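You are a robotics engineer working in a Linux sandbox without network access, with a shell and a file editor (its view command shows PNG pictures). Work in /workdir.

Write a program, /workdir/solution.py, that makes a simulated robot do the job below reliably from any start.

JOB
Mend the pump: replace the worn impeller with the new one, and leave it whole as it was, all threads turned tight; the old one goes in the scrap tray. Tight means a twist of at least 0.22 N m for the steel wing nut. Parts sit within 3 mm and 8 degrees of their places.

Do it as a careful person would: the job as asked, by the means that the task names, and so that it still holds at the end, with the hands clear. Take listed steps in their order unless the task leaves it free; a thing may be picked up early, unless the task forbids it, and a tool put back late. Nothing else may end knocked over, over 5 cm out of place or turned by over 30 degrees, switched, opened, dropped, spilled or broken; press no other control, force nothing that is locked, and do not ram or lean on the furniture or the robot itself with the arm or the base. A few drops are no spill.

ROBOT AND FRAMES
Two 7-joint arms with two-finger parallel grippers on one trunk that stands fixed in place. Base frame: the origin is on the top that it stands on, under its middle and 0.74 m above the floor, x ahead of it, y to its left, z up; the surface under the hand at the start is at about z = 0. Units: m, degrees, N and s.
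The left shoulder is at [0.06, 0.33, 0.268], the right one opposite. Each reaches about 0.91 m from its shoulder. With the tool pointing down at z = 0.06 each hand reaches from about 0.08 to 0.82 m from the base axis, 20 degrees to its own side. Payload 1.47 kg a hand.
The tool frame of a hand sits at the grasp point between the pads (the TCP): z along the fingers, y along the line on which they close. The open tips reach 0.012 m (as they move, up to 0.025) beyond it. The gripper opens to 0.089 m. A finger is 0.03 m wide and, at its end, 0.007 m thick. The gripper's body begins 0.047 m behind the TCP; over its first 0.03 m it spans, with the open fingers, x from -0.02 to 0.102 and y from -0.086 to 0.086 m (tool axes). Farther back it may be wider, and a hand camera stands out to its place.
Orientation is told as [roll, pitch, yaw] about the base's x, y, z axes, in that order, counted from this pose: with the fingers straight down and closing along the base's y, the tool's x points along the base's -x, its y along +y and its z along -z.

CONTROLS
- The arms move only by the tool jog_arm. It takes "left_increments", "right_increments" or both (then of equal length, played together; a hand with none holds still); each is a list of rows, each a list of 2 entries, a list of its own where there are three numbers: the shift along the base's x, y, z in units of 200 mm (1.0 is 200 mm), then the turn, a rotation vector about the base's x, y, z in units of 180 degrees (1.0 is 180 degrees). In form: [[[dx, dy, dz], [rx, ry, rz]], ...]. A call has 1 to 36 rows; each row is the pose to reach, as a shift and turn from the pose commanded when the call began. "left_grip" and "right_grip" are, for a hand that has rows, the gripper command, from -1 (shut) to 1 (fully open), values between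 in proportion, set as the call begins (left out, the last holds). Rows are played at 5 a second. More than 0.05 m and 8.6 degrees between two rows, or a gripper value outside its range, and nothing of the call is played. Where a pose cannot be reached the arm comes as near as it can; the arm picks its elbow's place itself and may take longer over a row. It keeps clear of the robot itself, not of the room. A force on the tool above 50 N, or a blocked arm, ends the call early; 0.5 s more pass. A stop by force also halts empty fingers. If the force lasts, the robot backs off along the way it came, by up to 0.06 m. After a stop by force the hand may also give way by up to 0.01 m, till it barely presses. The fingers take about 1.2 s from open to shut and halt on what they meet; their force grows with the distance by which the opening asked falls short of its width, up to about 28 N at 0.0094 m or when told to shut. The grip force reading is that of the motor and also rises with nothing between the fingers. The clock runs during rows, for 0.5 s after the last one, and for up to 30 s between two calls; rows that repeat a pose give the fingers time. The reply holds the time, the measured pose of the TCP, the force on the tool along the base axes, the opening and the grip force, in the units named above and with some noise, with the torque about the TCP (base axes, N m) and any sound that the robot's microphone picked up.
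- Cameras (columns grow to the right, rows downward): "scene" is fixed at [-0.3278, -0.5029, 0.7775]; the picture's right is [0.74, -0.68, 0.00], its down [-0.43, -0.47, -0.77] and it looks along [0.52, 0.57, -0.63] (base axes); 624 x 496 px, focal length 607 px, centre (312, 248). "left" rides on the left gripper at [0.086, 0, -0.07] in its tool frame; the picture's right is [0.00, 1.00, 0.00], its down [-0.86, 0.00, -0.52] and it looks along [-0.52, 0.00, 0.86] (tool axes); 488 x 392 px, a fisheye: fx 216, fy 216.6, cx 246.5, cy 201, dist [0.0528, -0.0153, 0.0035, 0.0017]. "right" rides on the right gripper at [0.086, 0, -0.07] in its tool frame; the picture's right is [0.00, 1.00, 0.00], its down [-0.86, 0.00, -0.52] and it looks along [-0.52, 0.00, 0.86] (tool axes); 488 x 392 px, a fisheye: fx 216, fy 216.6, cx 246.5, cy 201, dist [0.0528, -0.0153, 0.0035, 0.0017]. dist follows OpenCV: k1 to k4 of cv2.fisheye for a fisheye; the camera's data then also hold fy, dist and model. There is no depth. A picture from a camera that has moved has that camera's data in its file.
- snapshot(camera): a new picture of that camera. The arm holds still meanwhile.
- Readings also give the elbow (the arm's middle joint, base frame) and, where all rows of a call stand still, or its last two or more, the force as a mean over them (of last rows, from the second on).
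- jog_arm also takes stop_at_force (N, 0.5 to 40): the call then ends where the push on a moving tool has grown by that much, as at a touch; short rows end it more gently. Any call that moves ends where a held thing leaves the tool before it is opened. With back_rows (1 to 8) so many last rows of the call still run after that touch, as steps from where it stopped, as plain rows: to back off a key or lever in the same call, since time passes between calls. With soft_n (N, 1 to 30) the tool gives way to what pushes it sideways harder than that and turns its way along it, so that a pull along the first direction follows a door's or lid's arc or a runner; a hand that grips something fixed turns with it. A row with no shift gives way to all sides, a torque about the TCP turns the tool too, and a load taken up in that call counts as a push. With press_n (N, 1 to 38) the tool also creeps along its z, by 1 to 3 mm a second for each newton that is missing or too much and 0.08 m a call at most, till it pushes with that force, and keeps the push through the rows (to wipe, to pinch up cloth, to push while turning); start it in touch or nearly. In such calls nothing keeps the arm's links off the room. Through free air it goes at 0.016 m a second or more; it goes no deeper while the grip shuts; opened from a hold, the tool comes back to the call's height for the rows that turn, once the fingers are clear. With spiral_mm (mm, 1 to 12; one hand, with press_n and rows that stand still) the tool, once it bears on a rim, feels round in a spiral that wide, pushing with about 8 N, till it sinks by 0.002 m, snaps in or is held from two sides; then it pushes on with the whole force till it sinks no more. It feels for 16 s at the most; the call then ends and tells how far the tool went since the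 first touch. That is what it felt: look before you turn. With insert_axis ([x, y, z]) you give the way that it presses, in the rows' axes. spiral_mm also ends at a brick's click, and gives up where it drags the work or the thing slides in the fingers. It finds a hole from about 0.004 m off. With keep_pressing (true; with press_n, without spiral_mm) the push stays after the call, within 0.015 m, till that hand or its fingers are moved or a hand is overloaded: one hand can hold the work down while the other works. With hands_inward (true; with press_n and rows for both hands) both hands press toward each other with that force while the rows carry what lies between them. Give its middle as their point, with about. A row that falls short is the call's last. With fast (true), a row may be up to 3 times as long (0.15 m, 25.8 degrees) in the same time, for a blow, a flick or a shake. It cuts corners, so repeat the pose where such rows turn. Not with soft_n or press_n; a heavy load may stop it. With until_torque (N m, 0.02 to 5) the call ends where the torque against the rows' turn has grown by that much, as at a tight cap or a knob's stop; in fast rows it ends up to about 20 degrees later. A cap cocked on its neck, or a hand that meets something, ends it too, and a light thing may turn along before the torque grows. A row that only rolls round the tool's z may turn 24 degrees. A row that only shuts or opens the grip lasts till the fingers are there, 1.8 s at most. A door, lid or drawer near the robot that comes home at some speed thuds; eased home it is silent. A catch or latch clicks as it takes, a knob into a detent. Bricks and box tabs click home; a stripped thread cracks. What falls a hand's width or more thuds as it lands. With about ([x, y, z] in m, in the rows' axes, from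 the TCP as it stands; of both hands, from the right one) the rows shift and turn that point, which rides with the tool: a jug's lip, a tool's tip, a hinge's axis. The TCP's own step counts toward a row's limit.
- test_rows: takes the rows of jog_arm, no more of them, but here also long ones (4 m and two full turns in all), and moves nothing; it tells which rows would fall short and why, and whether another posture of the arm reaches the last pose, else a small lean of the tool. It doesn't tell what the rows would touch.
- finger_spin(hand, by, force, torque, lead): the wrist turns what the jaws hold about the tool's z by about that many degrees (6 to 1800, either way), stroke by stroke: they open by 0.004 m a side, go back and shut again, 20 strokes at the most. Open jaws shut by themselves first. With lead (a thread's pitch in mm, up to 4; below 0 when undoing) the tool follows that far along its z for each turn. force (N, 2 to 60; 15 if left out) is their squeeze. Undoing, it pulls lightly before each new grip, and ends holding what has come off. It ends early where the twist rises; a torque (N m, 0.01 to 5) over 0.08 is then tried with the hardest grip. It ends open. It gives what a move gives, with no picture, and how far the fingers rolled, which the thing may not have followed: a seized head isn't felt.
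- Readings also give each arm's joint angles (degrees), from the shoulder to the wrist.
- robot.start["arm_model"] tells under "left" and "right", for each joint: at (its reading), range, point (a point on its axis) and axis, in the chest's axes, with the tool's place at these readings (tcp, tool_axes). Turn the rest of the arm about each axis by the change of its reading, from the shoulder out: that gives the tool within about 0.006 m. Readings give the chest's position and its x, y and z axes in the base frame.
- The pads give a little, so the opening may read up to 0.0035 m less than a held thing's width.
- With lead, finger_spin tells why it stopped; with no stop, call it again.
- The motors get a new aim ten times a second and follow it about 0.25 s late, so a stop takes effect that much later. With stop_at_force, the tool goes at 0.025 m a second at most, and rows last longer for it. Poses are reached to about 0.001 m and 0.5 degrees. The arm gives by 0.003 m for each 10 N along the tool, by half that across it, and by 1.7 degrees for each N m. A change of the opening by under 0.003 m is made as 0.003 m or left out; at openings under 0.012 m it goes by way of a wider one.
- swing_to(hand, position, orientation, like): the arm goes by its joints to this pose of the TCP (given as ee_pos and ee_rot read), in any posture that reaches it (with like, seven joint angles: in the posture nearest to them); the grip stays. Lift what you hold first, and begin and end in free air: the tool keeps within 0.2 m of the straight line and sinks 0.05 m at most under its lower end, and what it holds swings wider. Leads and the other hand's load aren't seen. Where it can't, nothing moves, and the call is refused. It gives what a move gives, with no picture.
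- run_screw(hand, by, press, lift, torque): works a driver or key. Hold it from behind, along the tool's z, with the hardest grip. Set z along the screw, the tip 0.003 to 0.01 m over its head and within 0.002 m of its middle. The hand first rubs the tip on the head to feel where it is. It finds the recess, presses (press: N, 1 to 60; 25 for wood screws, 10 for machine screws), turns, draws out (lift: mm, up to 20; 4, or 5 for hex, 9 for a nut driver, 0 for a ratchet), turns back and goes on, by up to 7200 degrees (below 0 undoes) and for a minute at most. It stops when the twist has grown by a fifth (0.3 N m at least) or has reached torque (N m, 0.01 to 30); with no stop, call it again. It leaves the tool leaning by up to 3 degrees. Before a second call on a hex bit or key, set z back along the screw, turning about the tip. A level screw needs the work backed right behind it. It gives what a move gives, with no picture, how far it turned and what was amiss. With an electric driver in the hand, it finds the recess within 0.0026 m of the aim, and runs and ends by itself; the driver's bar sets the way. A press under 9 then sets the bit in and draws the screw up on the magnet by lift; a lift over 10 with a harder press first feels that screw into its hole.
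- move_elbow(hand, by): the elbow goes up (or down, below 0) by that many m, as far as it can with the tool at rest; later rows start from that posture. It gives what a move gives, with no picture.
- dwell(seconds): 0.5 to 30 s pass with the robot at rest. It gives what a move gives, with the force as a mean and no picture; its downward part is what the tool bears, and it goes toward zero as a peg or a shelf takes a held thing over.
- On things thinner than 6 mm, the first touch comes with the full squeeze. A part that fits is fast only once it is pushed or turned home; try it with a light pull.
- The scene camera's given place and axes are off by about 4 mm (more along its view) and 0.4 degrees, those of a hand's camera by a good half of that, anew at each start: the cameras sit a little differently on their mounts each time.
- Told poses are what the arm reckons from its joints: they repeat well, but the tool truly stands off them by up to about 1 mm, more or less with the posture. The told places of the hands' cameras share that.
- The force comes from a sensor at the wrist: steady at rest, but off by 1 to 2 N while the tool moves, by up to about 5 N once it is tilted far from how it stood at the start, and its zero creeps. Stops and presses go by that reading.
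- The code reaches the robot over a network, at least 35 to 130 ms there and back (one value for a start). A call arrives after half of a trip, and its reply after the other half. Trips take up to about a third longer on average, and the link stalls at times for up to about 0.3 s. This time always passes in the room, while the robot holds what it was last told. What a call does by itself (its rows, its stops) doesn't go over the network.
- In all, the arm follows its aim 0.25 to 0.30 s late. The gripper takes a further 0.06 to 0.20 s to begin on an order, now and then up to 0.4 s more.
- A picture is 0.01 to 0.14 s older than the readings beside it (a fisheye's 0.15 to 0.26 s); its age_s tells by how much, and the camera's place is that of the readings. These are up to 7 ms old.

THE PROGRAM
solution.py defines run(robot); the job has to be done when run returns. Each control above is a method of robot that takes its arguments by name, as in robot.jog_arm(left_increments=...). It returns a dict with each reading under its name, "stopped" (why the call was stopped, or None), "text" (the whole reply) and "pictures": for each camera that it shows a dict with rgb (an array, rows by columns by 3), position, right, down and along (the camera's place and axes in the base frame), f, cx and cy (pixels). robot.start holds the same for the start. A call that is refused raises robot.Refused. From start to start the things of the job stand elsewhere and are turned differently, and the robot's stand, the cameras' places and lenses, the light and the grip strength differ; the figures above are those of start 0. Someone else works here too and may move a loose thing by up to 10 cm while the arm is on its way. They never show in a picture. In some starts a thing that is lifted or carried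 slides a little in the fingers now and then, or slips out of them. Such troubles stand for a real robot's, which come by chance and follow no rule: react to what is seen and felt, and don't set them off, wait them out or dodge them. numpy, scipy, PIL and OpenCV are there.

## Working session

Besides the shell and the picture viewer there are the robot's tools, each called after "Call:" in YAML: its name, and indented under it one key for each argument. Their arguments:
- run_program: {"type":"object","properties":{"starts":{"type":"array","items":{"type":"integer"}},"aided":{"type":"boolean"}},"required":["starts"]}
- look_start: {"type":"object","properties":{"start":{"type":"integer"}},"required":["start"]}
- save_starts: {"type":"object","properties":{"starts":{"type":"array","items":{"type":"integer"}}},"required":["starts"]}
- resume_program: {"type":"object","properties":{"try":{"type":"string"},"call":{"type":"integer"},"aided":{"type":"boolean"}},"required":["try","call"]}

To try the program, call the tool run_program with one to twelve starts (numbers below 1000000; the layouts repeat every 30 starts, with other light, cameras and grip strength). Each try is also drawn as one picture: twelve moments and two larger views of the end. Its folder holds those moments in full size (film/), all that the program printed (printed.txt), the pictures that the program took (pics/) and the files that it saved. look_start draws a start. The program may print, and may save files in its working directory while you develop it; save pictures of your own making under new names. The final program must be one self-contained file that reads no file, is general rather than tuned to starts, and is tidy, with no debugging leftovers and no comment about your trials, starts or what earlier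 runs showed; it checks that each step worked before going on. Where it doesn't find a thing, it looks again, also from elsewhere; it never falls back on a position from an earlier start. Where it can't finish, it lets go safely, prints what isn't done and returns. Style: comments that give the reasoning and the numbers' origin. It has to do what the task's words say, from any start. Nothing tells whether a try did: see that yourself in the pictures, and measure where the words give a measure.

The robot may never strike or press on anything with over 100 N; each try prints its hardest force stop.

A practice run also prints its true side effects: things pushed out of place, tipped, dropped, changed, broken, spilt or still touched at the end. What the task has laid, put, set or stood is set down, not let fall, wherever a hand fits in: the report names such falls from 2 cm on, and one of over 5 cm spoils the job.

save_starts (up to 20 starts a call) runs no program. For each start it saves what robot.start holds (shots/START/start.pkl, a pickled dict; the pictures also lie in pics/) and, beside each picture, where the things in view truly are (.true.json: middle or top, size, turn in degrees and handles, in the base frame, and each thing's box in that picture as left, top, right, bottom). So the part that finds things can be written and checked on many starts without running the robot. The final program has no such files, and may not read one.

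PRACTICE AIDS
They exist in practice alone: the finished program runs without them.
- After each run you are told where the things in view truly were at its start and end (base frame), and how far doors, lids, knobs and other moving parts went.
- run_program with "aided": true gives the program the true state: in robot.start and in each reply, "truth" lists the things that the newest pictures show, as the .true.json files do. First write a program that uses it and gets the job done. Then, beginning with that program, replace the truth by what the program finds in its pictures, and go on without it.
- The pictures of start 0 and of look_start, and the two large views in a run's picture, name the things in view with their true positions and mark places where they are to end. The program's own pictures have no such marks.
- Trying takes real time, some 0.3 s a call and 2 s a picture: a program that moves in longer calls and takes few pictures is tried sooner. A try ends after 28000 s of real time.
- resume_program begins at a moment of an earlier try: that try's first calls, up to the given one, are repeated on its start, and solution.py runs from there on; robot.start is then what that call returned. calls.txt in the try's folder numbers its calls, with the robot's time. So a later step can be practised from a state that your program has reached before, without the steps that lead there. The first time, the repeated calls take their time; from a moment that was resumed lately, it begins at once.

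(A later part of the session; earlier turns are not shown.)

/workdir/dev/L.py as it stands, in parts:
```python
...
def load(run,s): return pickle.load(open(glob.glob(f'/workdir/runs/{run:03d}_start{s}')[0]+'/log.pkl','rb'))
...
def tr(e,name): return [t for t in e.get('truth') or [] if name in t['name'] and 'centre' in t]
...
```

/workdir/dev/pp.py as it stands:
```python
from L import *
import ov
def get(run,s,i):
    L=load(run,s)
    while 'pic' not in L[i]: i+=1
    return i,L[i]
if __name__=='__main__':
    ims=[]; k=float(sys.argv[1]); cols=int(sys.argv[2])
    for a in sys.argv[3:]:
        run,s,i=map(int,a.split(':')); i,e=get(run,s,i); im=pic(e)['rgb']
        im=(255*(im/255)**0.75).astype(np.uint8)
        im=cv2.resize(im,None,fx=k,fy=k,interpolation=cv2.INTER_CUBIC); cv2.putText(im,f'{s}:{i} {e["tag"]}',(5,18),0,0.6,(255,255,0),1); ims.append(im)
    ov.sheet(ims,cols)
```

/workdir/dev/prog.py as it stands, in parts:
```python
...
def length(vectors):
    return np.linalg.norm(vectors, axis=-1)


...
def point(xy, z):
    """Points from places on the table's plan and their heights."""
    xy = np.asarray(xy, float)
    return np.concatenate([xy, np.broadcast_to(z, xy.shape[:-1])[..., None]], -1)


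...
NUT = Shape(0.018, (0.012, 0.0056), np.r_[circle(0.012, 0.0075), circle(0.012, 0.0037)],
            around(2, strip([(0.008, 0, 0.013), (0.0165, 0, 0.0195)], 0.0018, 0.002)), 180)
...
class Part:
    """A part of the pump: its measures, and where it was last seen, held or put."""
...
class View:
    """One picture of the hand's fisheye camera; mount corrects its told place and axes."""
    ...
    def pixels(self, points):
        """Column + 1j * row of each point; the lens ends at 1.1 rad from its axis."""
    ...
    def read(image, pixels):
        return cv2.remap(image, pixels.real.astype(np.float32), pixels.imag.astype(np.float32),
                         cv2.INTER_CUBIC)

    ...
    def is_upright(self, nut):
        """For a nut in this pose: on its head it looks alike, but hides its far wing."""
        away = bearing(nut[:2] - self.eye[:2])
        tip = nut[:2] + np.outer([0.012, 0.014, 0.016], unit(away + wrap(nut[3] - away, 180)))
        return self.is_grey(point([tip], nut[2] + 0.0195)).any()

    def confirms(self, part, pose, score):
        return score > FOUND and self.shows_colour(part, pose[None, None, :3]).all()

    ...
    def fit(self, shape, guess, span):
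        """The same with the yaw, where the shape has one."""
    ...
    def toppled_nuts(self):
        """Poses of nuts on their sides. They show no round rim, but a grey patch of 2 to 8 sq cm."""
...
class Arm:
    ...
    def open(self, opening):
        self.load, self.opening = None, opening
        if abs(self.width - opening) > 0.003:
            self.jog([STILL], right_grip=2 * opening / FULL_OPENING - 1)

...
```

```bash
cd /workdir; sed -n 361,720p src/e_job.py; cat src/f_run.py
```

```text
        if arm.feel_to(z + 0.012, 4, step=0.006) and arm.pos[2] > z + 0.016:
            self.table.mark(xy, 0.03)
            part.spot = None
            raise Trouble(f'something lies where the {part.name} was to go')
        arm.feel_to(z - 0.005, 2.5, step=0.002)
        part.foot, part.yaw = floor, part.yaw + arm.yaw - before
        self.let_go(part)

    def sink(self, part, rest):
        """Lower the held part till its foot is at rest; where it bears on a rim, feel for the hole."""
        arm, z = self.arm, rest + part.hold
        for tries_left in (2, 1, 0):
            arm.feel_to(z - 0.004, 4, step=0.003)
            if arm.pos[2] < z + 0.0025:
                return True
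            if tries_left:
                arm.spiral()
        return False

    def click_home(self):
        """Push the cap on, 3 N more at a time. It takes about 11 N; at 21 it slides in the fingers."""
        arm, idle, depth = self.arm, self.arm.push, 0.0
        while not arm.snapped and arm.push < idle + 17 and depth < 0.01:
            arm.nudge(-0.001)
            depth += 0.001
        arm.nudge(max(depth - 0.001, 0))
        return arm.snapped

    def centre_gasket(self):
        """Push it from between each two studs with shut fingers, so that it drops round the spigot."""
        arm, easy, z = self.arm, easy_yaw(self.pump), self.gasket.seat + FINGER_TIP + 0.001
        arm.open(0.0)
        for way in self.studs + np.array([60, 180, 300]):
            # The studs let it lie up to 0.007 off; the finger, 0.007 thick, ends 0.0008 past its rim.
            start, end = point(self.pump + np.outer([0.072, 0.0622], unit(way)), z)
            self.travel(start + UP * 0.02, easy + wrap(way + 90 - easy, 180), 0.0)
            arm.feel(start - arm.pos, 4, step=0.004)
            arm.feel(end - arm.pos, 3, step=0.002)
            arm.move(start)
        arm.back_off(0.08)

    # -- the wing nuts

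    def turn(self, nut, degrees, step=23.0, torque=1.0, **options):
        """Turn the held nut, following its thread; true if it resisted with that torque."""
        arm, before = self.arm, self.arm.yaw
        resisted = arm.roll(degrees, PITCH * degrees / 360, step, until_torque=torque, **options)
        nut.turns += (arm.yaw - before) / 360
        # Under load the wings lag some 9 degrees behind the pads.
        nut.foot, nut.yaw = self.home(nut)[2], arm.yaw - 9 * np.sign(degrees) * resisted
        return resisted

    def stroke(self, nut, sense, most=360, step=23.0, torque=1.0):
        """Take the nut afresh and turn it as far as the wrist goes with ease; sense 1 undoes it."""
        arm, middle = self.arm, easy_yaw(nut.xy)
        start = middle - 35 * sense
        start += wrap(nut.yaw - start, 180)
        target = point(nut.xy, nut.foot + nut.hold)
        if length(arm.pos - target) > 0.01:
            self.grasp(nut, start)
        else:
            arm.open(nut.opening)
            arm.roll(start - arm.yaw)
            arm.settle(target, within=0.0008)
            arm.grip(nut)
        return self.turn(nut, sense * min(most, abs(middle + 90 * sense - start)), step, torque)

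    def tip_over(self, nut):
        """Lay a nut that stands on its head on its side, by a push of 0.01 against its body."""
        arm, start = self.arm, point(nut.xy, nut.foot + FINGER_TIP + 0.01)
        if not arm.feel(start - arm.pos, 5, step=0.005):
            arm.feel(point((0.01 + (nut.opening - nut.width) / 2) * unit(arm.yaw + 90), 0), 4, step=0.005)

    def place_to_lie_back(self, half_turn):
        """A spot and a yaw for standing a nut up: where a large part is to lie, the table is free."""
        options = [(part.spot - shift * unit(yaw), yaw) for shift in (0.04, 0.0)
                   for part in (self.housing, self.strainer)
                   for yaw in easy_yaw(part.spot) + np.array([45, -45, 70, -70, 95, -95])]

        def room(option):
            """For the hand as it brings the nut, and for the 0.3 that it is long when it lies back."""
            spot, yaw = option
            return min(0.01, self.table.hand_room(spot, yaw + half_turn, 0),
                       *self.table.hand_room(spot + np.outer([0, 0.1, 0.2, 0.25], unit(yaw)), yaw, 0))

        for spot, yaw in sorted(options, key=room, reverse=True):
            way = point([spot, spot], [0.08, 0.03])
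            if room((spot, yaw)) > -0.01 and self.arm.reaches(way, yaw, LYING_BACK):
                return spot, yaw
        raise Trouble('the hand has no room to stand a nut up')

    def stand_up(self, nut, near):
        """Set a nut that has fallen on its side back on its foot; false if none lies there.

        It is carried by its wing tips to a free spot, and taken again there with its foot 0.007 out
        of the fingers. Then the hand lies back and sets it down on the edge of its foot.
        """
        arm, easy = self.arm, easy_yaw(near)
        view = self.look(point(near + CAMERA_OFFSET * unit(easy), 0.31), easy)
        pose = next((pose for pose in view.toppled_nuts() if length(pose[:2] - near) < 0.02), None)
        if pose is None:
            return False
        half_turn = max((half for half in (0, 180) if abs(wrap(pose[3] + half - easy)) < MOST_TWIST),
                        key=lambda half: self.table.hand_room(pose[:2], pose[3] + half, 0))
        spot, yaw = self.place_to_lie_back(half_turn)
        lying = replace(nut, hold=0.026, width=0.034, opening=0.048, flat=True, xy=pose[:2], foot=0.0,
                        spot=spot, hand_yaw=easy_yaw(spot) + wrap(yaw + half_turn - easy_yaw(spot)))
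        self.grasp(lying, easy + wrap(pose[3] + half_turn - easy))
        self.set_down(lying, spot)
        nut.xy = lying.xy = spot - 0.012 * unit(yaw)
        self.grasp(lying, yaw)
        arm.back_off(0.05)
        arm.move(arm.pos, yaw, LYING_BACK, stop_at_force=8)
        arm.feel_to(0.04, 4, step=0.005)
        arm.feel_to(0.025, 2.5, step=0.002)
        self.let_go(lying)
        arm.move(arm.pos, yaw, 0.0)
        nut.yaw = yaw + 90
        return True

    def is_fast(self):
        """Try the held nut with a light pull."""
        z = self.arm.pos[2]
        fast = self.arm.feel(UP * 0.003, 3, step=0.0015)
        if fast:
            self.arm.nudge(z - self.arm.pos[2])
        return fast

    def unscrew(self, nut):
        self.find_on_pump(nut)
        while nut.turns < THREAD_TURNS + 3:
            if self.stroke(nut, 1):
                raise Trouble(f'the {nut.name} will not turn')
            if nut.turns > THREAD_TURNS - 1.5 and not self.is_fast():
                nut.turns = THREAD_TURNS
                return
        raise Trouble(f'the {nut.name} does not come off')

    def screw_on(self, nut):
        """Start the thread with a light push, and run the nut down to a turn above its seat."""
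        arm, wound_back = self.arm, self.arm.yaw
        for second_try in (False, True):
            nut.turns = THREAD_TURNS
            arm.feel_to(self.home(nut)[2] + nut.hold - 0.004, 4, step=0.003)
            if second_try:
                arm.spiral()
            # A free nut takes next to no torque; 0.15 N m means that it is cocked.
            cocked = self.turn(nut, -220, torque=0.15, press_n=4)
            arm.nudge(0.002)  # takes the push off again
            if not cocked and self.is_fast():
                nut.fitted = True
                while nut.turns > 1.05 and not self.stroke(nut, -1, 360 * (nut.turns - 1), torque=0.15):
                    pass
                return True
            self.turn(nut, wound_back - arm.yaw)
        return False

    # -- the steps

    def lay_aside(self, part):
        self.plan_spots([other for other in self.nuts + self.covers if other.fitted or other is part])
        self.pick_up(part)
        self.set_down(part, part.spot)
        self.find_loose(part)

    def is_scrapped(self, part):
        self.find_tray()
        self.find_loose(part)
        return length(part.xy - self.tray) < 0.035

    def pick_up_for(self, part, xy):
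        """Take the part in a way in which it can be set down at this place."""
        hand = self.hand_pose(part, np.r_[xy, np.nan_to_num(self.floor(part, xy)), 0])
        if not hand:
            raise Trouble(f'the place for the {part.name} is out of reach')
        part.hand_yaw, part.lean = hand
        self.pick_up(part)

    def scrap(self, part):
        if not part.fitted and self.is_scrapped(part):
            return
        self.pick_up_for(part, self.tray)
        self.find_tray()
        self.set_down(part, self.tray)
        if not self.is_scrapped(part):
            raise Trouble(f'the {part.name} does not lie in the tray')

    def put_on(self, part):
        arm, loose = self.arm, not part.fitted
        if loose and part is self.housing and self.gasket.fitted:
            self.centre_gasket()
        self.pick_up(part)
        if loose:
            part.spot, part.hand_yaw = part.xy, arm.yaw
        xy, turn = self.home(part)[:2], self.turn_home(part, part.yaw)
        yaw, rest = arm.yaw + turn, part.seat
        if part.is_nut:
            # The wrist is wound back, so that the first stroke is a long one.
            yaw = easy_yaw(xy) + 110
        elif part is self.gasket:
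            # The fingers go down between two studs, till the inner one meets the spigot.
            yaw, rest = easy_yaw(xy) + wrap(self.studs - 30 - easy_yaw(xy), 120), SPIGOT_TOP
        above = part.grip(point(xy, part.clear + 0.008), yaw)
        self.travel(above, yaw, part.lean)
        arm.settle(above, yaw)
        part.yaw += turn
        arm.snapped = False
        if part.is_nut:
            seated = self.screw_on(part)
        else:
            seated = self.sink(part, rest) and (part is not self.cap or self.click_home())
        if not seated:
            raise Trouble(f'the {part.name} does not go on')
        part.fitted = True
        self.let_go(part)
        if part is self.gasket:
            self.centre_gasket()
        self.find_on_pump(part)
        if abs(self.turn_home(part, part.yaw)) > 8:
            raise Trouble(f'the {part.name} sits turned')

    def stack_on_strainer(self, part):
        self.find_loose(self.strainer)
        self.pick_up_for(part, self.strainer.xy)
        self.set_down(part, self.strainer.xy)
        self.find_loose(part)

    def see_to_gasket(self, _):
        """If it has dropped from under the housing, the pump is opened once more to lay it in.

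        It most likely lies in the housing's spot, and the table has no room for a second one.
        """
        gasket, housing = self.gasket, self.housing
        if not gasket.fitted:
            gasket.xy = housing.spot
            self.find_loose(gasket)
            self.table.mark(gasket.xy, GASKET.radius)
            self.todo[1:1] = [('take off the housing', self.stack_on_strainer, housing),
                              *self.taking_off([self.cap, self.new]),
                              *self.putting_on([gasket, self.new, self.cap, housing])]

    def tighten(self, nut, torque, step):
        """Short rows end the turn gently, as the stop comes 0.25 s late."""
        self.find_on_pump(nut)
        for _ in range(10):
            if self.stroke(nut, -1, 36 * step - 1, step, torque):
                self.let_go(nut)
                return
        raise Trouble(f'the {nut.name} does not get tight')

    def taking_off(self, parts):
        return [(f'take off the {part.name}', self.lay_aside, part) for part in parts]

    def putting_on(self, parts):
        return [(f'put on the {part.name}', self.put_on, part) for part in parts]

    def steps(self):
        """The job as a list of what to do, the step that does it, and the part that it is done to."""
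        yield 'find the pump, the tray and the new impeller', lambda _: self.survey(), None
        yield from self.taking_off(self.nuts + self.covers)
        yield 'put the worn impeller in the tray', self.scrap, self.worn
        yield 'see that the shaft is bare', lambda _: self.find_on_pump(self.motor), None
        yield from self.putting_on([self.new, self.cap, self.housing])
        yield 'have the gasket under the housing', self.see_to_gasket, None
        yield from self.putting_on([self.ring, self.strainer] + self.nuts)
        # In rounds, so that the gasket is drawn down evenly. Each nut eases the others, so the last
        # round is made twice.
        for torque, step in ((0.1, 8), (0.25, 5), (TIGHT, 4), (TIGHT, 4)):
            tighten = partial(self.tighten, torque=torque, step=step)
            for nut in self.nuts:
                yield f'tighten the {nut.name} to {torque} N m', tighten, nut
        yield 'see that the worn impeller is still in the tray', self.scrap, self.worn

    # -- when something goes wrong

    def free_hand(self):
        """Lay down what the hand holds, unless it is fast on the pump, and come clear."""
        arm, part = self.arm, self.arm.load
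        if part is None:
            arm.open(arm.opening)
            arm.back_off(max(OVER_PUMP + FINGER_TIP - arm.pos[2], 0))
        elif part.is_nut and self.is_fast():
            self.let_go(part)
        else:
            if length(part.xy - self.pump) < 0.08:
                self.lift_off(part)
            if part.spot is None:
                self.plan_spots([part])
            self.set_down(part, part.spot)

    def take_stock(self, part):
        """See whether the part is on the pump after all, and where the pump is now."""
        part.fitted = length(part.xy - self.pump) < 0.12 and self.sits_on_pump(part)
        if part.is_nut or not part.fitted:
            self.find_on_pump(self.top())

    def make_room(self, part):
        """A large part may have been moved up to a small one, where the fingers would tip it."""
        for other in (self.strainer, self.housing):
            if part.shape.radius < 0.04 and not other.fitted and length(other.xy - part.xy) < 0.22:
                self.find_loose(other)
                if length(other.xy - part.xy) < other.shape.radius + part.shape.radius + 0.015:
                    self.lay_aside(other)

    def persist(self, step, part):
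        """Try a step till it works; true if it did."""
        for attempt in range(TRIES):
            try:
                if attempt:
                    self.free_hand()
                    if part:
                        self.take_stock(part)
                    if part and not part.fitted:
                        self.make_room(part)
                step(part)
                return True
            except (Trouble, self.robot.Refused) as trouble:
                print(f'Trouble: {trouble}')
        return False

    def withdraw(self):
        """Leave the hand empty and clear; a load that can't be put away is set down where it is."""
        arm, failures = self.arm, (Trouble, self.robot.Refused)
        with suppress(*failures):
            self.free_hand()
        with suppress(*failures):
            if arm.load:
                arm.feel_to(arm.load.hold - 0.005, 3, step=0.004)
                self.let_go(arm.load)
        with suppress(*failures):
            self.travel(*LOOKOUTS[0], 0.0)

    def clear_left_arm(self):
        """The left hand waits out to its own side, at its height, clear of the right one's work."""
        shift = np.array([0.3, 0.5, 0.38]) - self.robot.start['left_ee_pos']
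        steps = int(length(shift) / 0.04) + 1
        rows = [(shift * (i + 1) / steps, np.zeros(3)) for i in range(steps)]
        self.robot.jog_arm(left_increments=increments(rows))

    def mend(self):
        self.clear_left_arm()
        self.todo = list(self.steps())
        while self.todo and self.persist(*self.todo[0][1:]):
            self.todo.pop(0)
        self.withdraw()
        left = '; '.join(step[0] for step in self.todo)
        print(f'Not done: {left}.' if left else 'The pump is mended.')


def run(robot):
    Job(robot).mend()
```

```bash
cd /workdir; cat dev/x3.py; cat dev/nl.py; cat dev/L.py; cat runs/031_start17/printed.txt | tail -40; ls runs/031_start17
```

```text
def probe(J, L):
    nut, arm = J.nuts[0], J.arm
    J.plan_spots(J.nuts[1:] + J.covers)
    rng = np.random.default_rng(SEED)
    def state():
        ts = [t for t in L.truth if 'wing nut' in t['name'] and 'centre' in t and t['centre'][2] < 0.1]
        return [(t['centre'][:2], t['tilt']) for t in ts]
    for k in range(DROPS + 1):
        ok = J.persist(J.pick_up, nut)
        print(k, 'picked', ok, state())
        if not ok or k == DROPS: break
        while True:
            xy = np.array([rng.uniform(0.25, 0.5), rng.uniform(-0.35, 0.0)]); yaw = easy_yaw(xy) + rng.uniform(-80, 80)
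            if sample(J.table.bare, xy) > 0.05 and J.table.hand_room(xy + np.outer([0, 0.1, 0.2], unit(yaw)), yaw, 0).min() > 0.01: break
        J.travel(point(xy, 0.1), yaw, 0.0)
        try: arm.move(arm.pos, arm.yaw, -4 * rng.integers(8, 13))
        except Trouble: pass
        arm.open(nut.opening); J.robot.dwell(seconds=1.5)
        print(k, 'dropped', state())
        J.free_hand()
    if ok: J.free_hand()
from L import *
run,s,a,b=map(int,sys.argv[1:5]); L=load(run,s)
for i in range(a,min(b,len(L))):
    e=L[i]
    if e['call']!='jog_arm' or 'right_ee_pos' not in e or e['right_ee_pos'][2]>0.09: continue
    ts=sorted(tr(e,'wing nut'),key=lambda t:np.linalg.norm(np.array(t['centre'])-e['right_ee_pos']))[:1]
    print(i,'G' if e['args'].get('right_grip')==-1 else '','S' if e['stopped'] else '',e['right_ee_pos'],e['right_ee_rot'][1:],e['right_wrist_force'][2],e['right_grip_width'],*[(t['centre'],t['yaw'],t['tilt']) for t in ts],[x[-20:] for x in e['text'] if 'force on' not in x] or '')
import pickle,cv2,numpy as np,glob,sys
def load(run,s): return pickle.load(open(glob.glob(f'/workdir/runs/{run:03d}_start{s}')[0]+'/log.pkl','rb'))
def pic(e):
    p=dict(e['pic']); p['rgb']=cv2.imdecode(p['rgb'],1); return p
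def tr(e,name): return [t for t in e.get('truth') or [] if name in t['name'] and 'centre' in t]
def show(L,a,b,name=None):
    for i in range(a,min(b,len(L))):
        e=L[i]
        if 'right_ee_pos' not in e: print(i,e['call'],e['tag']); continue
        A=e['args']; r=A.get('right_increments'); o={k[:5]:v for k,v in A.items() if 'incr' not in k}
        t=sorted(tr(e,name),key=lambda t:np.hypot(*(np.array(t['centre'][:2])-e['right_ee_pos'][:2])))[:1] if name else []
        print(i,e['time'],(r[0],np.round(np.array(r[1][0])*200,1).tolist(),round(r[1][1][2]*180,1)) if r else e['call'],o or '',e['right_ee_pos'],e['right_ee_rot'][2],'F',e['right_wrist_force'],'w',e['right_grip_width'],[x.split('):')[-1][:28] for x in e['text']] or '',*[(x['centre'][:2],x['foot_top_z'][0],x['yaw'],x['tilt']) for x in t])
if __name__=='__main__':
    a=sys.argv; show(load(int(a[1]),int(a[2])),int(a[3]),int(a[4]),a[5] if len(a)>5 else None)
9/200s 0 picked True [([0.31, -0.049], 0)]
15/211s 0 dropped [([0.552, -0.241], 180)]
32/237s Trouble: the first wing nut stood on its head
116/386s 1 picked True [([0.475, -0.124], 0)]
122/396s 1 dropped [([0.487, -0.164], 0)]
139/415s Trouble: the first wing nut stood on its head
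170/452s 2 picked True [([0.524, -0.13], 1)]
176/465s 2 dropped [([0.511, -0.215], 180)]
193/484s Trouble: the first wing nut stood on its head
217/513s Trouble: the first wing nut stood on its head
239/540s Trouble: the hand did not get to [ 0.464 -0.498  0.31 ]
273/590s Trouble: the hand did not get to [ 0.533 -0.22   0.096]
274/590s Trouble: the hand did not get to [ 0.534 -0.217  0.23 ]
274/590s 3 picked False [([0.524, -0.23], 90)]
calls.txt
film
film.png
log.pkl
pics
printed.txt
solution.py
states.pkl
steps.txt
```

```bash
cd /workdir/dev; python - <<'E'
from L import *
L=load(31,17)
for a,b in ((122,146),(176,275)):
  for i in range(a,b):
    e=L[i]
    if 'right_ee_pos' not in e: print(i,e['call']);continue
    ts=[t for t in tr(e,'wing nut') if t['centre'][2]<0.1]
    print(i,e['call'][:5],e['right_ee_pos'],e['right_ee_rot'][1:],e['right_grip_width'],e.get('right_joint angles') if e['stopped'] or i%6==0 else '',[(t['centre'],t['yaw'],t['tilt']) for t in ts],(e['stopped'] or '')[:40])
E
```

```text
122 jog_a [0.4372, -0.1621, 0.2299] [47.7, 176.7] 0.042  [([0.487, -0.164, 0.01], -5.0, 0)] 
123 test_rows
124 jog_a [0.4396, -0.1612, 0.0967] [0.2, 178.3] 0.042  [([0.487, -0.164, 0.01], -5.0, 0)] 
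125 dwell [0.4389, -0.1615, 0.0963] [0.2, 178.3] 0.042  [([0.487, -0.164, 0.01], -5.0, 0)] 
126 snapshot
127 test_rows
128 jog_a [0.4393, -0.1615, 0.2307] [0.2, 178.3] 0.042  [([0.487, -0.164, 0.01], -5.0, 0)] 
129 jog_a [0.4377, -0.1619, 0.2443] [-0.1, -156.0] 0.042  [([0.487, -0.164, 0.01], -5.0, 0)] 
130 dwell [0.4377, -0.1618, 0.2443] [-0.1, -156.1] 0.042  [([0.487, -0.164, 0.01], -5.0, 0)] 
131 snapshot
132 test_rows
133 jog_a [0.4876, -0.1637, 0.2299] [-0.2, 175.1] 0.042  [([0.487, -0.164, 0.01], -5.0, 0)] 
134 jog_a [0.4865, -0.1638, 0.0963] [-0.1, 175.3] 0.042  [([0.487, -0.164, 0.01], -5.0, 0)] 
135 dwell [0.4864, -0.1636, 0.0967] [0.0, 175.3] 0.042  [([0.487, -0.164, 0.01], -5.0, 0)] 
136 snapshot
137 jog_a [0.4874, -0.1635, 0.0349] [0.0, 175.3] 0.042  [([0.525, -0.13, 0.01], -4.0, 0)] 
138 jog_a [0.4857, -0.1873, 0.0348] [0.0, 175.3] 0.042 [47.2, 18.0, -27.7, 132.9, 15.4, 32.1, 12.1] [([0.525, -0.13, 0.01], -4.0, 0)] 
139 jog_a [0.4861, -0.187, 0.2305] [0.1, 175.3] 0.042  [([0.525, -0.13, 0.01], -4.0, 0)] 
140 jog_a [0.4863, -0.1868, 0.2306] [0.1, 175.3] 0.0499  [([0.525, -0.13, 0.01], -4.0, 0)] 
141 jog_a [0.486, -0.1866, 0.3094] [0.2, 175.3] 0.0499  [([0.525, -0.13, 0.01], -4.0, 0)] 
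142 jog_a [0.1755, 0.0499, 0.3103] [-0.4, -106.6] 0.0499  [([0.525, -0.13, 0.01], -4.0, 0)] 
143 jog_a [0.176, 0.0494, 0.2603] [0.4, -107.2] 0.0499  [([0.525, -0.13, 0.01], -4.0, 0)] 
144 dwell [0.176, 0.0493, 0.26] [0.4, -107.2] 0.0499 [78.2, -15.5, -4.7, 127.7, -1.4, 67.3, 1.4] [([0.525, -0.13, 0.01], -4.0, 0)] 
145 snapshot
176 jog_a [0.4479, -0.2434, 0.2296] [48.0, -174.4] 0.0424  [([0.511, -0.215, 0.01], -149.0, 180)] 
177 test_rows
178 jog_a [0.448, -0.2447, 0.0966] [-0.2, -173.9] 0.0424  [([0.511, -0.215, 0.01], -149.0, 180)] 
179 dwell [0.448, -0.2444, 0.0969] [-0.1, -173.8] 0.0424  [([0.511, -0.215, 0.01], -149.0, 180)] 
180 snapshot
181 test_rows
182 jog_a [0.4477, -0.2445, 0.245] [0.2, -167.4] 0.0424  [([0.511, -0.215, 0.01], -149.0, 180)] 
183 dwell [0.4476, -0.2444, 0.2446] [0.1, -167.4] 0.0424  [([0.511, -0.215, 0.01], -149.0, 180)] 
184 snapshot
185 test_rows
186 jog_a [0.4473, -0.2442, 0.3107] [-0.1, -167.4] 0.0424 [-115.8, -32.0, 99.7, 87.9, -148.7, -86.6, 151.0] [([0.511, -0.215, 0.01], -149.0, 180)] 
187 jog_a [0.5114, -0.2151, 0.309] [-0.2, -148.3] 0.0424  [([0.511, -0.215, 0.01], -149.0, 180)] 
188 jog_a [0.5093, -0.2154, 0.0963] [0.3, -148.4] 0.0424  [([0.511, -0.215, 0.01], -149.0, 180)] 
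189 dwell [0.5093, -0.2153, 0.0968] [0.3, -148.4] 0.0424  [([0.511, -0.215, 0.01], -149.0, 180)] 
190 snapshot
191 jog_a [0.5075, -0.218, 0.0344] [0.2, -148.4] 0.0424  [([0.511, -0.215, 0.01], -149.0, 180)] 
192 jog_a [0.5204, -0.2383, 0.0348] [0.3, -148.4] 0.0424 [-135.9, -54.8, 125.1, 93.6, -128.9, -59.6, 121.3] [([0.522, -0.229, 0.007], -149.0, 90)] 
193 jog_a [0.52, -0.2377, 0.2312] [0.0, -148.4] 0.0424  [([0.522, -0.229, 0.007], -149.0, 90)] 
194 jog_a [0.52, -0.2377, 0.2309] [0.0, -148.4] 0.0504  [([0.522, -0.229, 0.007], -149.0, 90)] 
195 jog_a [0.5201, -0.2378, 0.3098] [0.0, -148.4] 0.0504  [([0.522, -0.229, 0.007], -149.0, 90)] 
196 jog_a [0.1749, 0.0508, 0.3095] [0.0, -106.8] 0.0504  [([0.522, -0.229, 0.007], -149.0, 90)] 
197 jog_a [0.1756, 0.0492, 0.2598] [0.0, -106.8] 0.0504  [([0.522, -0.229, 0.007], -149.0, 90)] 
198 dwell [0.1756, 0.0493, 0.2603] [0.1, -106.8] 0.0504 [-54.0, -31.7, 102.2, 96.2, -148.0, -78.4, 149.9] [([0.522, -0.229, 0.007], -149.0, 90)] 
199 snapshot
200 jog_a [0.1756, 0.0493, 0.2602] [0.1, -106.8] 0.0424  [([0.522, -0.229, 0.007], -149.0, 90)] 
201 test_rows
202 jog_a [0.1759, 0.0492, 0.3101] [0.1, -106.8] 0.0424  [([0.522, -0.229, 0.007], -149.0, 90)] 
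203 jog_a [0.5073, -0.2172, 0.3087] [-0.4, -148.4] 0.0424  [([0.522, -0.229, 0.007], -149.0, 90)] 
204 jog_a [0.507, -0.2175, 0.0979] [0.2, -149.0] 0.0424 [-129.0, -49.6, 119.1, 94.0, -132.8, -65.5, 126.6] [([0.522, -0.229, 0.007], -149.0, 90)] 
205 dwell [0.5071, -0.2172, 0.0975] [0.2, -148.9] 0.0424  [([0.522, -0.229, 0.007], -149.0, 90)] 
206 snapshot
207 test_rows
208 jog_a [0.5075, -0.2174, 0.3254] [-0.1, -165.8] 0.0424  [([0.522, -0.229, 0.007], -149.0, 90)] 
209 dwell [0.5076, -0.2174, 0.3252] [0.0, -165.8] 0.0424  [([0.522, -0.229, 0.007], -149.0, 90)] 
210 snapshot
211 test_rows
212 jog_a [0.5103, -0.2325, 0.0955] [-0.2, -147.2] 0.0424  [([0.522, -0.229, 0.007], -149.0, 90)] 
213 dwell [0.5102, -0.2324, 0.0967] [-0.2, -147.3] 0.0424  [([0.522, -0.229, 0.007], -149.0, 90)] 
214 snapshot
215 jog_a [0.5119, -0.2319, 0.0344] [-0.2, -147.3] 0.0424  [([0.522, -0.229, 0.007], -149.0, 90)] 
216 jog_a [0.5211, -0.2465, 0.0355] [-0.3, -146.8] 0.0424 [-143.2, -49.8, 136.4, 91.5, -140.4, -55.4, 126.8] [([0.524, -0.23, 0.007], -139.0, 90)] stopped in row 5 (right hand): the arm w
217 jog_a [0.5211, -0.2466, 0.2293] [0.1, -146.8] 0.0424  [([0.524, -0.23, 0.007], -139.0, 90)] 
218 jog_a [0.5213, -0.2467, 0.229] [0.1, -146.8] 0.0504  [([0.524, -0.23, 0.007], -139.0, 90)] 
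219 jog_a [0.5209, -0.247, 0.3104] [0.1, -146.8] 0.0504  [([0.524, -0.23, 0.007], -139.0, 90)] 
220 jog_a [0.1751, 0.0502, 0.3104] [-0.2, -106.9] 0.0504  [([0.524, -0.23, 0.007], -139.0, 90)] 
221 jog_a [0.1761, 0.0498, 0.2595] [-0.2, -106.9] 0.0504  [([0.524, -0.23, 0.007], -139.0, 90)] 
222 dwell [0.176, 0.0497, 0.26] [-0.2, -106.9] 0.0504 [-54.7, -31.3, 103.5, 95.6, -149.0, -78.3, 150.9] [([0.524, -0.23, 0.007], -139.0, 90)] 
223 snapshot
224 jog_a [0.176, 0.0497, 0.2599] [-0.2, -106.9] 0.0424  [([0.524, -0.23, 0.007], -139.0, 90)] 
225 test_rows
226 jog_a [0.176, 0.0496, 0.3101] [0.3, -106.9] 0.0424  [([0.524, -0.23, 0.007], -139.0, 90)] 
227 jog_a [0.5107, -0.2322, 0.3097] [-0.1, -144.7] 0.0424  [([0.524, -0.23, 0.007], -139.0, 90)] 
228 jog_a [0.5117, -0.2318, 0.0958] [0.0, -144.7] 0.0424 [-131.1, -49.9, 119.4, 93.5, -133.0, -65.3, 120.8] [([0.524, -0.23, 0.007], -139.0, 90)] 
229 dwell [0.5118, -0.2317, 0.0961] [0.1, -144.7] 0.0424  [([0.524, -0.23, 0.007], -139.0, 90)] 
230 snapshot
231 test_rows
232 jog_a [0.5124, -0.2307, 0.3095] [0.1, -144.7] 0.0424  [([0.524, -0.23, 0.007], -139.0, 90)] 
233 jog_a [0.5096, -0.2327, 0.3258] [-0.2, -168.3] 0.0424  [([0.524, -0.23, 0.007], -139.0, 90)] 
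234 dwell [0.5097, -0.2321, 0.3253] [-0.2, -168.2] 0.0424 [-140.8, -38.8, 122.6, 61.1, -148.0, -94.9, 159.6] [([0.524, -0.23, 0.007], -139.0, 90)] 
235 snapshot
236 test_rows
237 test_rows
238 jog_a [0.4727, -0.4381, 0.3122] [0.4, 133.7] 0.0424  [([0.524, -0.23, 0.007], -139.0, 90)] 
239 jog_a [0.4725, -0.4384, 0.3123] [0.4, 133.7] 0.0424  [([0.524, -0.23, 0.007], -139.0, 90)] 
240 jog_a [0.4725, -0.4385, 0.3122] [0.4, 133.7] 0.0504 [-149.3, -44.9, 92.1, 80.7, -134.9, -94.8, 175.0] [([0.524, -0.23, 0.007], -139.0, 90)] 
241 jog_a [0.1764, 0.0503, 0.3104] [-0.9, -106.7] 0.0504  [([0.524, -0.23, 0.007], -139.0, 90)] 
242 move_ [0.1765, 0.0498, 0.3112] [-0.3, -106.9] 0.0504  [([0.524, -0.23, 0.007], -139.0, 90)] 
243 jog_a [0.1751, 0.0499, 0.2593] [-0.3, -106.9] 0.0504  [([0.524, -0.23, 0.007], -139.0, 90)] 
244 dwell [0.1752, 0.0501, 0.2597] [-0.3, -106.9] 0.0504  [([0.524, -0.23, 0.007], -139.0, 90)] 
245 snapshot
246 jog_a [0.1752, 0.05, 0.2596] [-0.3, -106.9] 0.0424 [-58.1, -26.8, 111.6, 94.8, -154.6, -76.3, 156.2] [([0.524, -0.23, 0.007], -139.0, 90)] 
247 test_rows
248 jog_a [0.1756, 0.0505, 0.3093] [0.3, -106.8] 0.0424  [([0.524, -0.23, 0.007], -139.0, 90)] 
249 jog_a [0.5115, -0.2322, 0.3095] [-0.3, -144.9] 0.0424  [([0.524, -0.23, 0.007], -139.0, 90)] 
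250 jog_a [0.511, -0.2318, 0.0974] [-0.1, -145.1] 0.0424  [([0.524, -0.23, 0.007], -139.0, 90)] 
251 dwell [0.511, -0.2315, 0.0978] [-0.1, -145.1] 0.0424  [([0.524, -0.23, 0.007], -139.0, 90)] 
252 snapshot
253 test_rows
254 jog_a [0.5108, -0.2318, 0.3099] [0.4, -145.1] 0.0424  [([0.524, -0.23, 0.007], -139.0, 90)] 
255 jog_a [0.5094, -0.2319, 0.3239] [-0.1, -167.5] 0.0424  [([0.524, -0.23, 0.007], -139.0, 90)] 
256 dwell [0.5095, -0.2321, 0.3239] [-0.1, -167.5] 0.0424  [([0.524, -0.23, 0.007], -139.0, 90)] 
257 snapshot
258 test_rows
259 jog_a [0.4458, -0.4982, 0.31] [0.3, -98.0] 0.0424  [([0.524, -0.23, 0.007], -139.0, 90)] 
260 jog_a [0.4464, -0.4977, 0.0967] [-0.5, -98.2] 0.0424  [([0.524, -0.23, 0.007], -139.0, 90)] 
261 dwell [0.4463, -0.4979, 0.0964] [-0.5, -98.2] 0.0424  [([0.524, -0.23, 0.007], -139.0, 90)] 
262 snapshot
263 test_rows
264 jog_a [0.4461, -0.4976, 0.3109] [0.1, -98.2] 0.0424 [-160.3, -34.4, 107.0, 80.4, -147.3, -88.7, 47.4] [([0.524, -0.23, 0.007], -139.0, 90)] 
265 jog_a [0.5134, -0.236, 0.3104] [-0.1, -139.6] 0.0424  [([0.524, -0.23, 0.007], -139.0, 90)] 
266 jog_a [0.5138, -0.2353, 0.0955] [0.1, -139.7] 0.0424  [([0.524, -0.23, 0.007], -139.0, 90)] 
267 dwell [0.5139, -0.2353, 0.0957] [0.1, -139.7] 0.0424  [([0.524, -0.23, 0.007], -139.0, 90)] 
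268 snapshot
269 test_rows
270 jog_a [0.5135, -0.2354, 0.3101] [0.0, -139.6] 0.0424 [-136.3, -43.2, 111.0, 65.2, -140.2, -94.7, 125.1] [([0.524, -0.23, 0.007], -139.0, 90)] 
271 jog_a [0.5341, -0.2207, 0.3105] [0.2, -127.6] 0.0424  [([0.524, -0.23, 0.007], -139.0, 90)] 
272 jog_a [0.5345, -0.2173, 0.2266] [0.3, -127.3] 0.0424 [-142.7, -40.7, 134.7, 70.2, -151.9, -79.5, 121.8] [([0.524, -0.23, 0.007], -139.0, 90)] stopped in row 5 (right hand): the arm w
273 jog_a [0.5328, -0.216, 0.2273] [0.2, -127.2] 0.0424 [-142.7, -40.7, 134.7, 70.1, -151.7, -80.0, 121.7] [([0.524, -0.23, 0.007], -139.0, 90)] stopped in row 1 (right hand): the arm wTraceback (most recent call last):
  File "<stdin>", line 5, in <module>
IndexError: list index out of range
```

```bash
cd /workdir/dev; python - <<'E'
from L import *
L=load(31,17)
for i in list(range(60,122,3))+list(range(166,187)):
    e=L[i]
    if 'right_ee_pos' not in e: continue
    print(i,e['call'][:5],e['right_ee_pos'],e['right_ee_rot'],e.get('right_joint angles'),e.get('right_elbow'),(e['stopped'] or '')[:40])
print(L[216]['stopped']); print(L[272]['stopped'])
E
python pp.py 1 2 31:17:136 31:17:214
```

```text
60 dwell [0.3162, -0.3826, 0.0964] [-0.2, -0.2, -171.9] [12.2, -32.2, -27.8, 167.3, -20.8, 44.1, -4.6] [-0.0488, -0.3792, 0.541] 
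63 jog_a [0.316, -0.3826, 0.3098] [0.0, 0.3, -171.9] [15.3, -46.7, -17.9, 139.5, -13.0, 85.6, -4.4] [-0.1091, -0.393, 0.505] 
66 dwell [0.4472, -0.4975, 0.0976] [0.1, 0.1, -104.0] [47.4, 8.7, -70.8, 137.2, 12.9, 40.6, -109.0] [0.1381, -0.3179, 0.5551] 
69 jog_a [0.4723, -0.2692, 0.3095] [0.0, -0.2, -172.1] [36.7, -13.5, -25.3, 116.2, -5.9, 76.3, 5.5] [0.056, -0.3609, 0.5639] 
75 jog_a [0.5554, -0.2575, 0.0713] [0.2, 0.0, -85.2] [37.7, 21.4, -30.3, 120.8, 16.2, 41.4, -98.0] [0.194, -0.2601, 0.524] 
78 jog_a [0.5557, -0.2577, 0.0261] [0.2, 0.0, -85.2] [34.7, 27.2, -26.5, 121.1, 20.4, 35.8, -100.9] [0.218, -0.249, 0.5069] 
81 jog_a [0.557, -0.2567, 0.0249] [-0.1, 0.0, -85.2] [34.4, 27.7, -26.3, 120.4, 20.4, 36.3, -100.8] [0.22, -0.2491, 0.505] 
84 jog_a [0.4704, -0.1406, 0.0915] [0.2, -0.1, -110.3] [49.2, 9.4, -24.4, 131.2, 5.6, 40.2, -49.0] [0.1387, -0.272, 0.549] 
87 jog_a [0.4698, -0.1397, 0.0247] [0.3, -0.1, -110.3] [46.1, 19.0, -20.3, 132.5, 12.4, 30.2, -53.7] [0.1722, -0.24, 0.529] 
90 jog_a [0.4737, -0.129, 0.026] [0.3, -0.1, -110.1] [45.6, 19.8, -19.0, 130.7, 11.8, 30.9, -52.3] [0.174, -0.2382, 0.527] 
93 jog_a [0.474, -0.129, 0.0261] [0.3, -0.1, -110.2] [45.6, 19.8, -19.0, 130.7, 11.8, 30.9, -52.3] [0.174, -0.2379, 0.527] 
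96 jog_a [0.4738, -0.1291, 0.0734] [0.2, -0.1, -110.0] [46.6, 13.0, -20.7, 130.1, 7.1, 37.9, -49.2] [0.1521, -0.2599, 0.5431] 
99 jog_a [0.4742, -0.129, 0.0312] [-0.3, 64.2, -110.5] [14.8, 24.0, -9.7, 141.4, 108.9, 62.1, -162.8] [0.223, -0.296, 0.5151] stopped in row 7 (right hand): the force
102 jog_a [0.4747, -0.1291, 0.0763] [0.1, -0.2, -110.3] [41.0, 12.4, -15.1, 129.7, 4.8, 38.5, -47.3] [0.1541, -0.2671, 0.543] 
105 jog_a [0.4737, -0.1286, 0.3097] [0.0, 0.0, 159.7] [35.7, -3.9, -9.4, 107.8, -0.7, 76.0, 46.8] [0.0911, -0.3179, 0.5639] 
111 jog_a [0.4765, -0.1252, 0.0282] [0.0, -0.2, 178.1] [37.0, 19.3, -10.6, 129.7, 6.8, 31.6, 23.1] [0.1819, -0.2498, 0.5271] 
114 jog_a [0.4758, -0.1237, 0.0285] [0.3, 0.2, 178.6] [37.5, 19.2, -10.7, 129.9, 6.1, 31.2, 23.5] [0.1811, -0.2489, 0.528] 
117 jog_a [0.439, -0.1605, 0.3139] [-0.1, 0.0, 176.6] [35.6, -12.7, -10.3, 116.0, -2.3, 76.5, 29.5] [0.054, -0.3461, 0.5649] 
120 jog_a [0.4379, -0.1616, 0.1] [-0.2, 48.1, 176.7] [25.1, -5.4, 4.0, 154.7, -116.9, 26.0, 142.7] [0.08, -0.3158, 0.5651] 
166 jog_a [0.5255, -0.1313, 0.028] [-0.1, 0.0, 139.8] [48.2, 27.5, -25.4, 119.8, 19.6, 36.5, 49.6] [0.195, -0.213, 0.5061] 
167 jog_a [0.526, -0.1303, 0.0293] [-0.2, 0.0, 139.8] [48.3, 27.5, -25.5, 119.6, 19.5, 36.7, 49.7] [0.195, -0.213, 0.5061] 
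168 jog_a [0.5253, -0.1313, 0.0279] [-0.1, 0.0, 139.8] [48.2, 27.5, -25.4, 119.8, 19.6, 36.5, 49.6] [0.195, -0.213, 0.5061] 
169 jog_a [0.5253, -0.1312, 0.0279] [-0.1, 0.0, 139.8] [48.2, 27.5, -25.4, 119.8, 19.6, 36.5, 49.6] [0.195, -0.213, 0.5061] 
170 jog_a [0.5244, -0.1315, 0.3136] [0.1, -0.2, 139.8] [51.3, 6.0, -29.9, 96.6, 3.1, 78.4, 61.0] [0.128, -0.2869, 0.5548] 
171 jog_a [0.4476, -0.2429, 0.3139] [0.2, 0.2, -175.0] [52.8, -19.9, -33.9, 119.1, -11.4, 77.7, 17.9] [0.048, -0.3949, 0.5579] 
172 jog_a [0.4476, -0.2446, 0.0999] [-0.2, -0.1, -175.1] [54.4, -2.2, -42.0, 142.2, -2.0, 39.5, 9.0] [0.105, -0.328, 0.562] 
173 jog_a [0.4482, -0.2441, 0.1004] [0.5, 48.0, -174.7] [36.6, -9.1, -26.0, 155.9, -155.0, 17.4, 156.7] [0.0739, -0.3479, 0.5651] 
174 jog_a [0.4474, -0.2434, 0.1001] [0.5, 48.0, -174.6] [36.6, -9.3, -25.9, 156.1, -154.7, 17.5, 156.5] [0.0731, -0.3491, 0.565] 
175 dwell [0.4474, -0.2435, 0.1001] [0.5, 48.0, -174.7] [36.6, -9.3, -25.9, 156.1, -154.7, 17.5, 156.5] [0.0731, -0.3491, 0.565] 
176 jog_a [0.4479, -0.2434, 0.2296] [0.0, 48.0, -174.4] [-23.1, -30.3, 19.6, 153.4, -112.8, -16.5, 113.2] [-0.0302, -0.273, 0.546] 
178 jog_a [0.448, -0.2447, 0.0966] [0.1, -0.2, -173.9] [-119.8, -42.2, 111.8, 112.1, -133.8, -59.4, 144.3] [0.207, -0.171, 0.472] 
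179 dwell [0.448, -0.2444, 0.0969] [0.0, -0.1, -173.8] [-119.8, -42.0, 111.8, 112.2, -133.8, -59.3, 144.2] [0.2071, -0.1711, 0.4732] 
182 jog_a [0.4477, -0.2445, 0.245] [-0.2, 0.2, -167.4] [-114.1, -33.2, 101.5, 98.4, -146.3, -76.7, 148.2] [0.1761, -0.197, 0.508] 
183 dwell [0.4476, -0.2444, 0.2446] [-0.2, 0.1, -167.4] [-114.2, -33.2, 101.5, 98.4, -146.3, -76.7, 148.2] [0.1762, -0.1971, 0.5069] 
186 jog_a [0.4473, -0.2442, 0.3107] [0.2, -0.1, -167.4] [-115.8, -32.0, 99.7, 87.9, -148.7, -86.6, 151.0] [0.177, -0.206, 0.5118] 
stopped in row 5 (right hand): the arm was blocked (forearm on something outside); the commanded pose is now the measured one
stopped in row 5 (right hand): the arm was blocked; the commanded pose is now the measured one
```

View /workdir/pics/a.png

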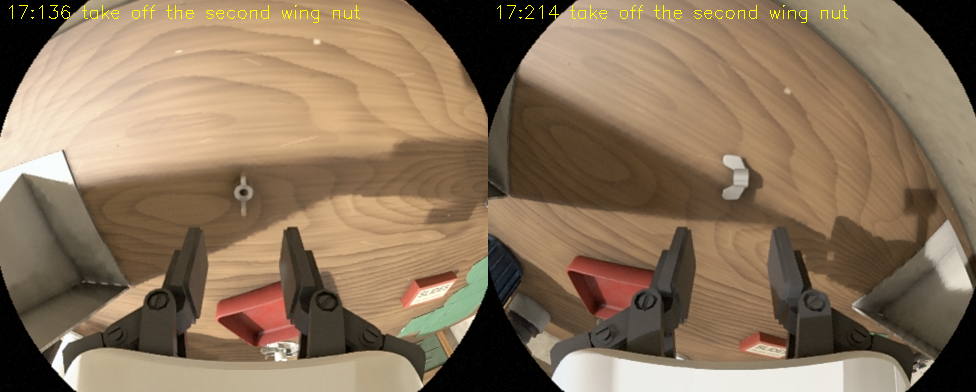

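```bash
cd /workdir/dev; cat build.sh; ls; cat > up.py <<'E'
from L import *
import os,re
src=''.join(open(f'/workdir/src/{n}.py').read()+'\n\n' for n in ('a_head','b_shape','c_view'))
exec(src)
def collect():
    out=[]
    for d in sorted(glob.glob('/workdir/runs/*_start*')):
        run=int(os.path.basename(d)[:3])
        if run<15 or not os.path.exists(d+'/log.pkl'): continue
        L=pickle.load(open(d+'/log.pkl','rb'))
        for i,e in enumerate(L):
            if e['call']!='snapshot' or i<1: continue
            p=L[i-1]
            if 'right_ee_pos' not in p or abs(p['right_ee_pos'][2]-0.097)>0.012: continue
            for t in tr(p,'wing nut'):
                if t['centre'][2]<0.03 and np.hypot(*(np.array(t['centre'][:2])-p['right_ee_pos'][:2]))<0.03:
                    out.append((os.path.basename(d),i,e['pic'],t,p['right_ee_rot']))
    return out
if __name__=='__main__':
    o=collect(); pickle.dump(o,open('nuts.pkl','wb')); print(len(o), np.unique([round(x[3]['tilt']/45)*45 for x in o],return_counts=True))
E
python up.py
python - <<'E'
import pickle,glob,os
for d in sorted(glob.glob('/workdir/runs/0[12]*_start*')):
    if not os.path.exists(d+'/log.pkl'): continue
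    L=pickle.load(open(d+'/log.pkl','rb'))
    j=[e['right_joint angles'][5] for e in L if 'right_joint angles' in e]
    if j and min(j)<22: print(os.path.basename(d),min(j))
E
```

```text
cd /workdir; cat src/[a-e]_*.py > dev/prog.py
if [ "$1" = final ]; then cat src/[a-f]_*.py > solution.py; else cat src/[a-e]_*.py dev/harness.py dev/wrap.py > solution.py; fi
python -m py_compile solution.py && wc -l solution.py
D.py
L.py
aided.py
base.py
build.sh
cr.py
data19.pkl
e1.py
e10.py
e11.py
e12.py
e13.py
e14.py
e2.py
e3.py
e4.py
e5.py
e6.py
e7.py
e8.py
e9.py
ed1.py
ed10.py
ed2.py
ed3.py
ed4.py
ed5.py
ed6.py
ed7.py
ed8.py
ed9.py
el.py
ev.py
g1.py
g2.py
ga.py
geo.py
harness.py
lay.py
m19.pkl
mock.py
mock2.py
mounts.pkl
mv.py
nl.py
ov.py
pl.py
pl2.py
pl3.py
pm.py
pp.py
prog.py
prog20.py
rp20.py
rs.py
s1.py
s10.py
s11.py
s12.py
s13.py
s14.py
s15.py
s16.py
s2.py
s3.py
s4.py
s5.py
s6.py
s7.py
s8.py
s9.py
sl.py
sub.py
surveys.pkl
t1.py
t10.py
t11.py
t2.py
t3.py
t4.py
t5.py
t6.py
t7.py
t8.py
t9.py
tn.py
tn2.py
un.py
un2.py
v0.py
v1.py
view.py
wrap.py
x1.py
x2.py
x3.py
146 (array([  0,  90, 180]), array([128,  13,   5]))
019_start13 21.7
019_start14 21.9
019_start16 21.2
019_start19 21.5
019_start28 21.7
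020_start15 21.7
020_start17 21.6
020_start18 21.8
020_start21 21.0
020_start23 21.5
020_start29 21.8
020_start3 21.7
027_start1 21.0
```

```bash
cd /workdir/dev; cat > up2.py <<'E'
from up import *
o=pickle.load(open('nuts.pkl','rb'))
rows=[];tiles=[]
for name,i,p,t,rot in o:
    p=dict(p); p['rgb']=cv2.imdecode(p['rgb'],1)[...,::-1] if False else cv2.imdecode(p['rgb'],1)
    v=View(p,np.zeros(6))
    pose,score=v.fit(NUT,np.r_[t['centre'][:2],0,0],0.012)
    nut=Part('n',NUT,View.is_grey,0)
    conf=v.confirms(nut,pose,score)
    up=v.is_upright(pose)
    top=[q for q in v.toppled_nuts() if length(q[:2]-pose[:2])<0.02]
    rows.append((name,i,round(t['tilt']),round(score,2),bool(conf),bool(up),len(top)))
    c=v.pixels(point(pose[:2],0.01)); 
    tiles.append(cv2.resize(cv2.getRectSubPix(p['rgb'],(56,64),(c.real,c.imag)),None,fx=2.5,fy=2.5,interpolation=cv2.INTER_CUBIC))
sel=[k for k,r in enumerate(rows) if r[2]>20 or not r[5] or not r[4] or r[6]]
for k in sel: print(k,rows[k])
sel+=list(range(0,len(rows),12)); sel=sel[:40]
while len(sel)%10: sel.append(0)
for k in set(sel): cv2.putText(tiles[k],f'{k}:{rows[k][2]}',(2,12),0,0.45,(255,255,0))
cv2.imwrite('../pics/a.png',np.vstack([np.hstack([tiles[k] for k in sel[j:j+10]]) for j in range(0,len(sel),10)])[...,::-1])
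E
python up2.py
```

```text
123 ('027_start1', 42, 90, np.float64(0.74), False, False, 1)
124 ('027_start1', 190, 90, np.float64(0.49), False, True, 1)
125 ('027_start1', 238, 90, np.float64(0.71), False, False, 0)
126 ('028_start1', 15, 180, np.float64(1.54), True, False, 0)
127 ('029_start1', 23, 180, np.float64(1.51), True, False, 0)
128 ('030_start1', 15, 180, np.float64(1.53), True, False, 0)
129 ('030_start1', 31, 90, np.float64(0.79), False, False, 1)
130 ('030_start1', 41, 90, np.float64(0.7), False, False, 1)
131 ('030_start1', 74, 90, np.float64(0.51), False, False, 1)
134 ('031_start17', 29, 180, np.float64(1.1), True, False, 0)
135 ('031_start17', 45, 90, np.float64(0.49), False, False, 1)
136 ('031_start17', 55, 90, np.float64(0.57), False, True, 1)
138 ('031_start17', 136, 0, np.float64(2.12), True, False, 0)
140 ('031_start17', 190, 180, np.float64(1.52), True, False, 0)
141 ('031_start17', 206, 90, np.float64(0.78), False, False, 1)
142 ('031_start17', 214, 90, np.float64(0.63), False, True, 1)
143 ('031_start17', 230, 90, np.float64(0.79), False, False, 1)
144 ('031_start17', 252, 90, np.float64(0.75), False, False, 1)
145 ('031_start17', 268, 90, np.float64(0.75), False, False, 1)
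```

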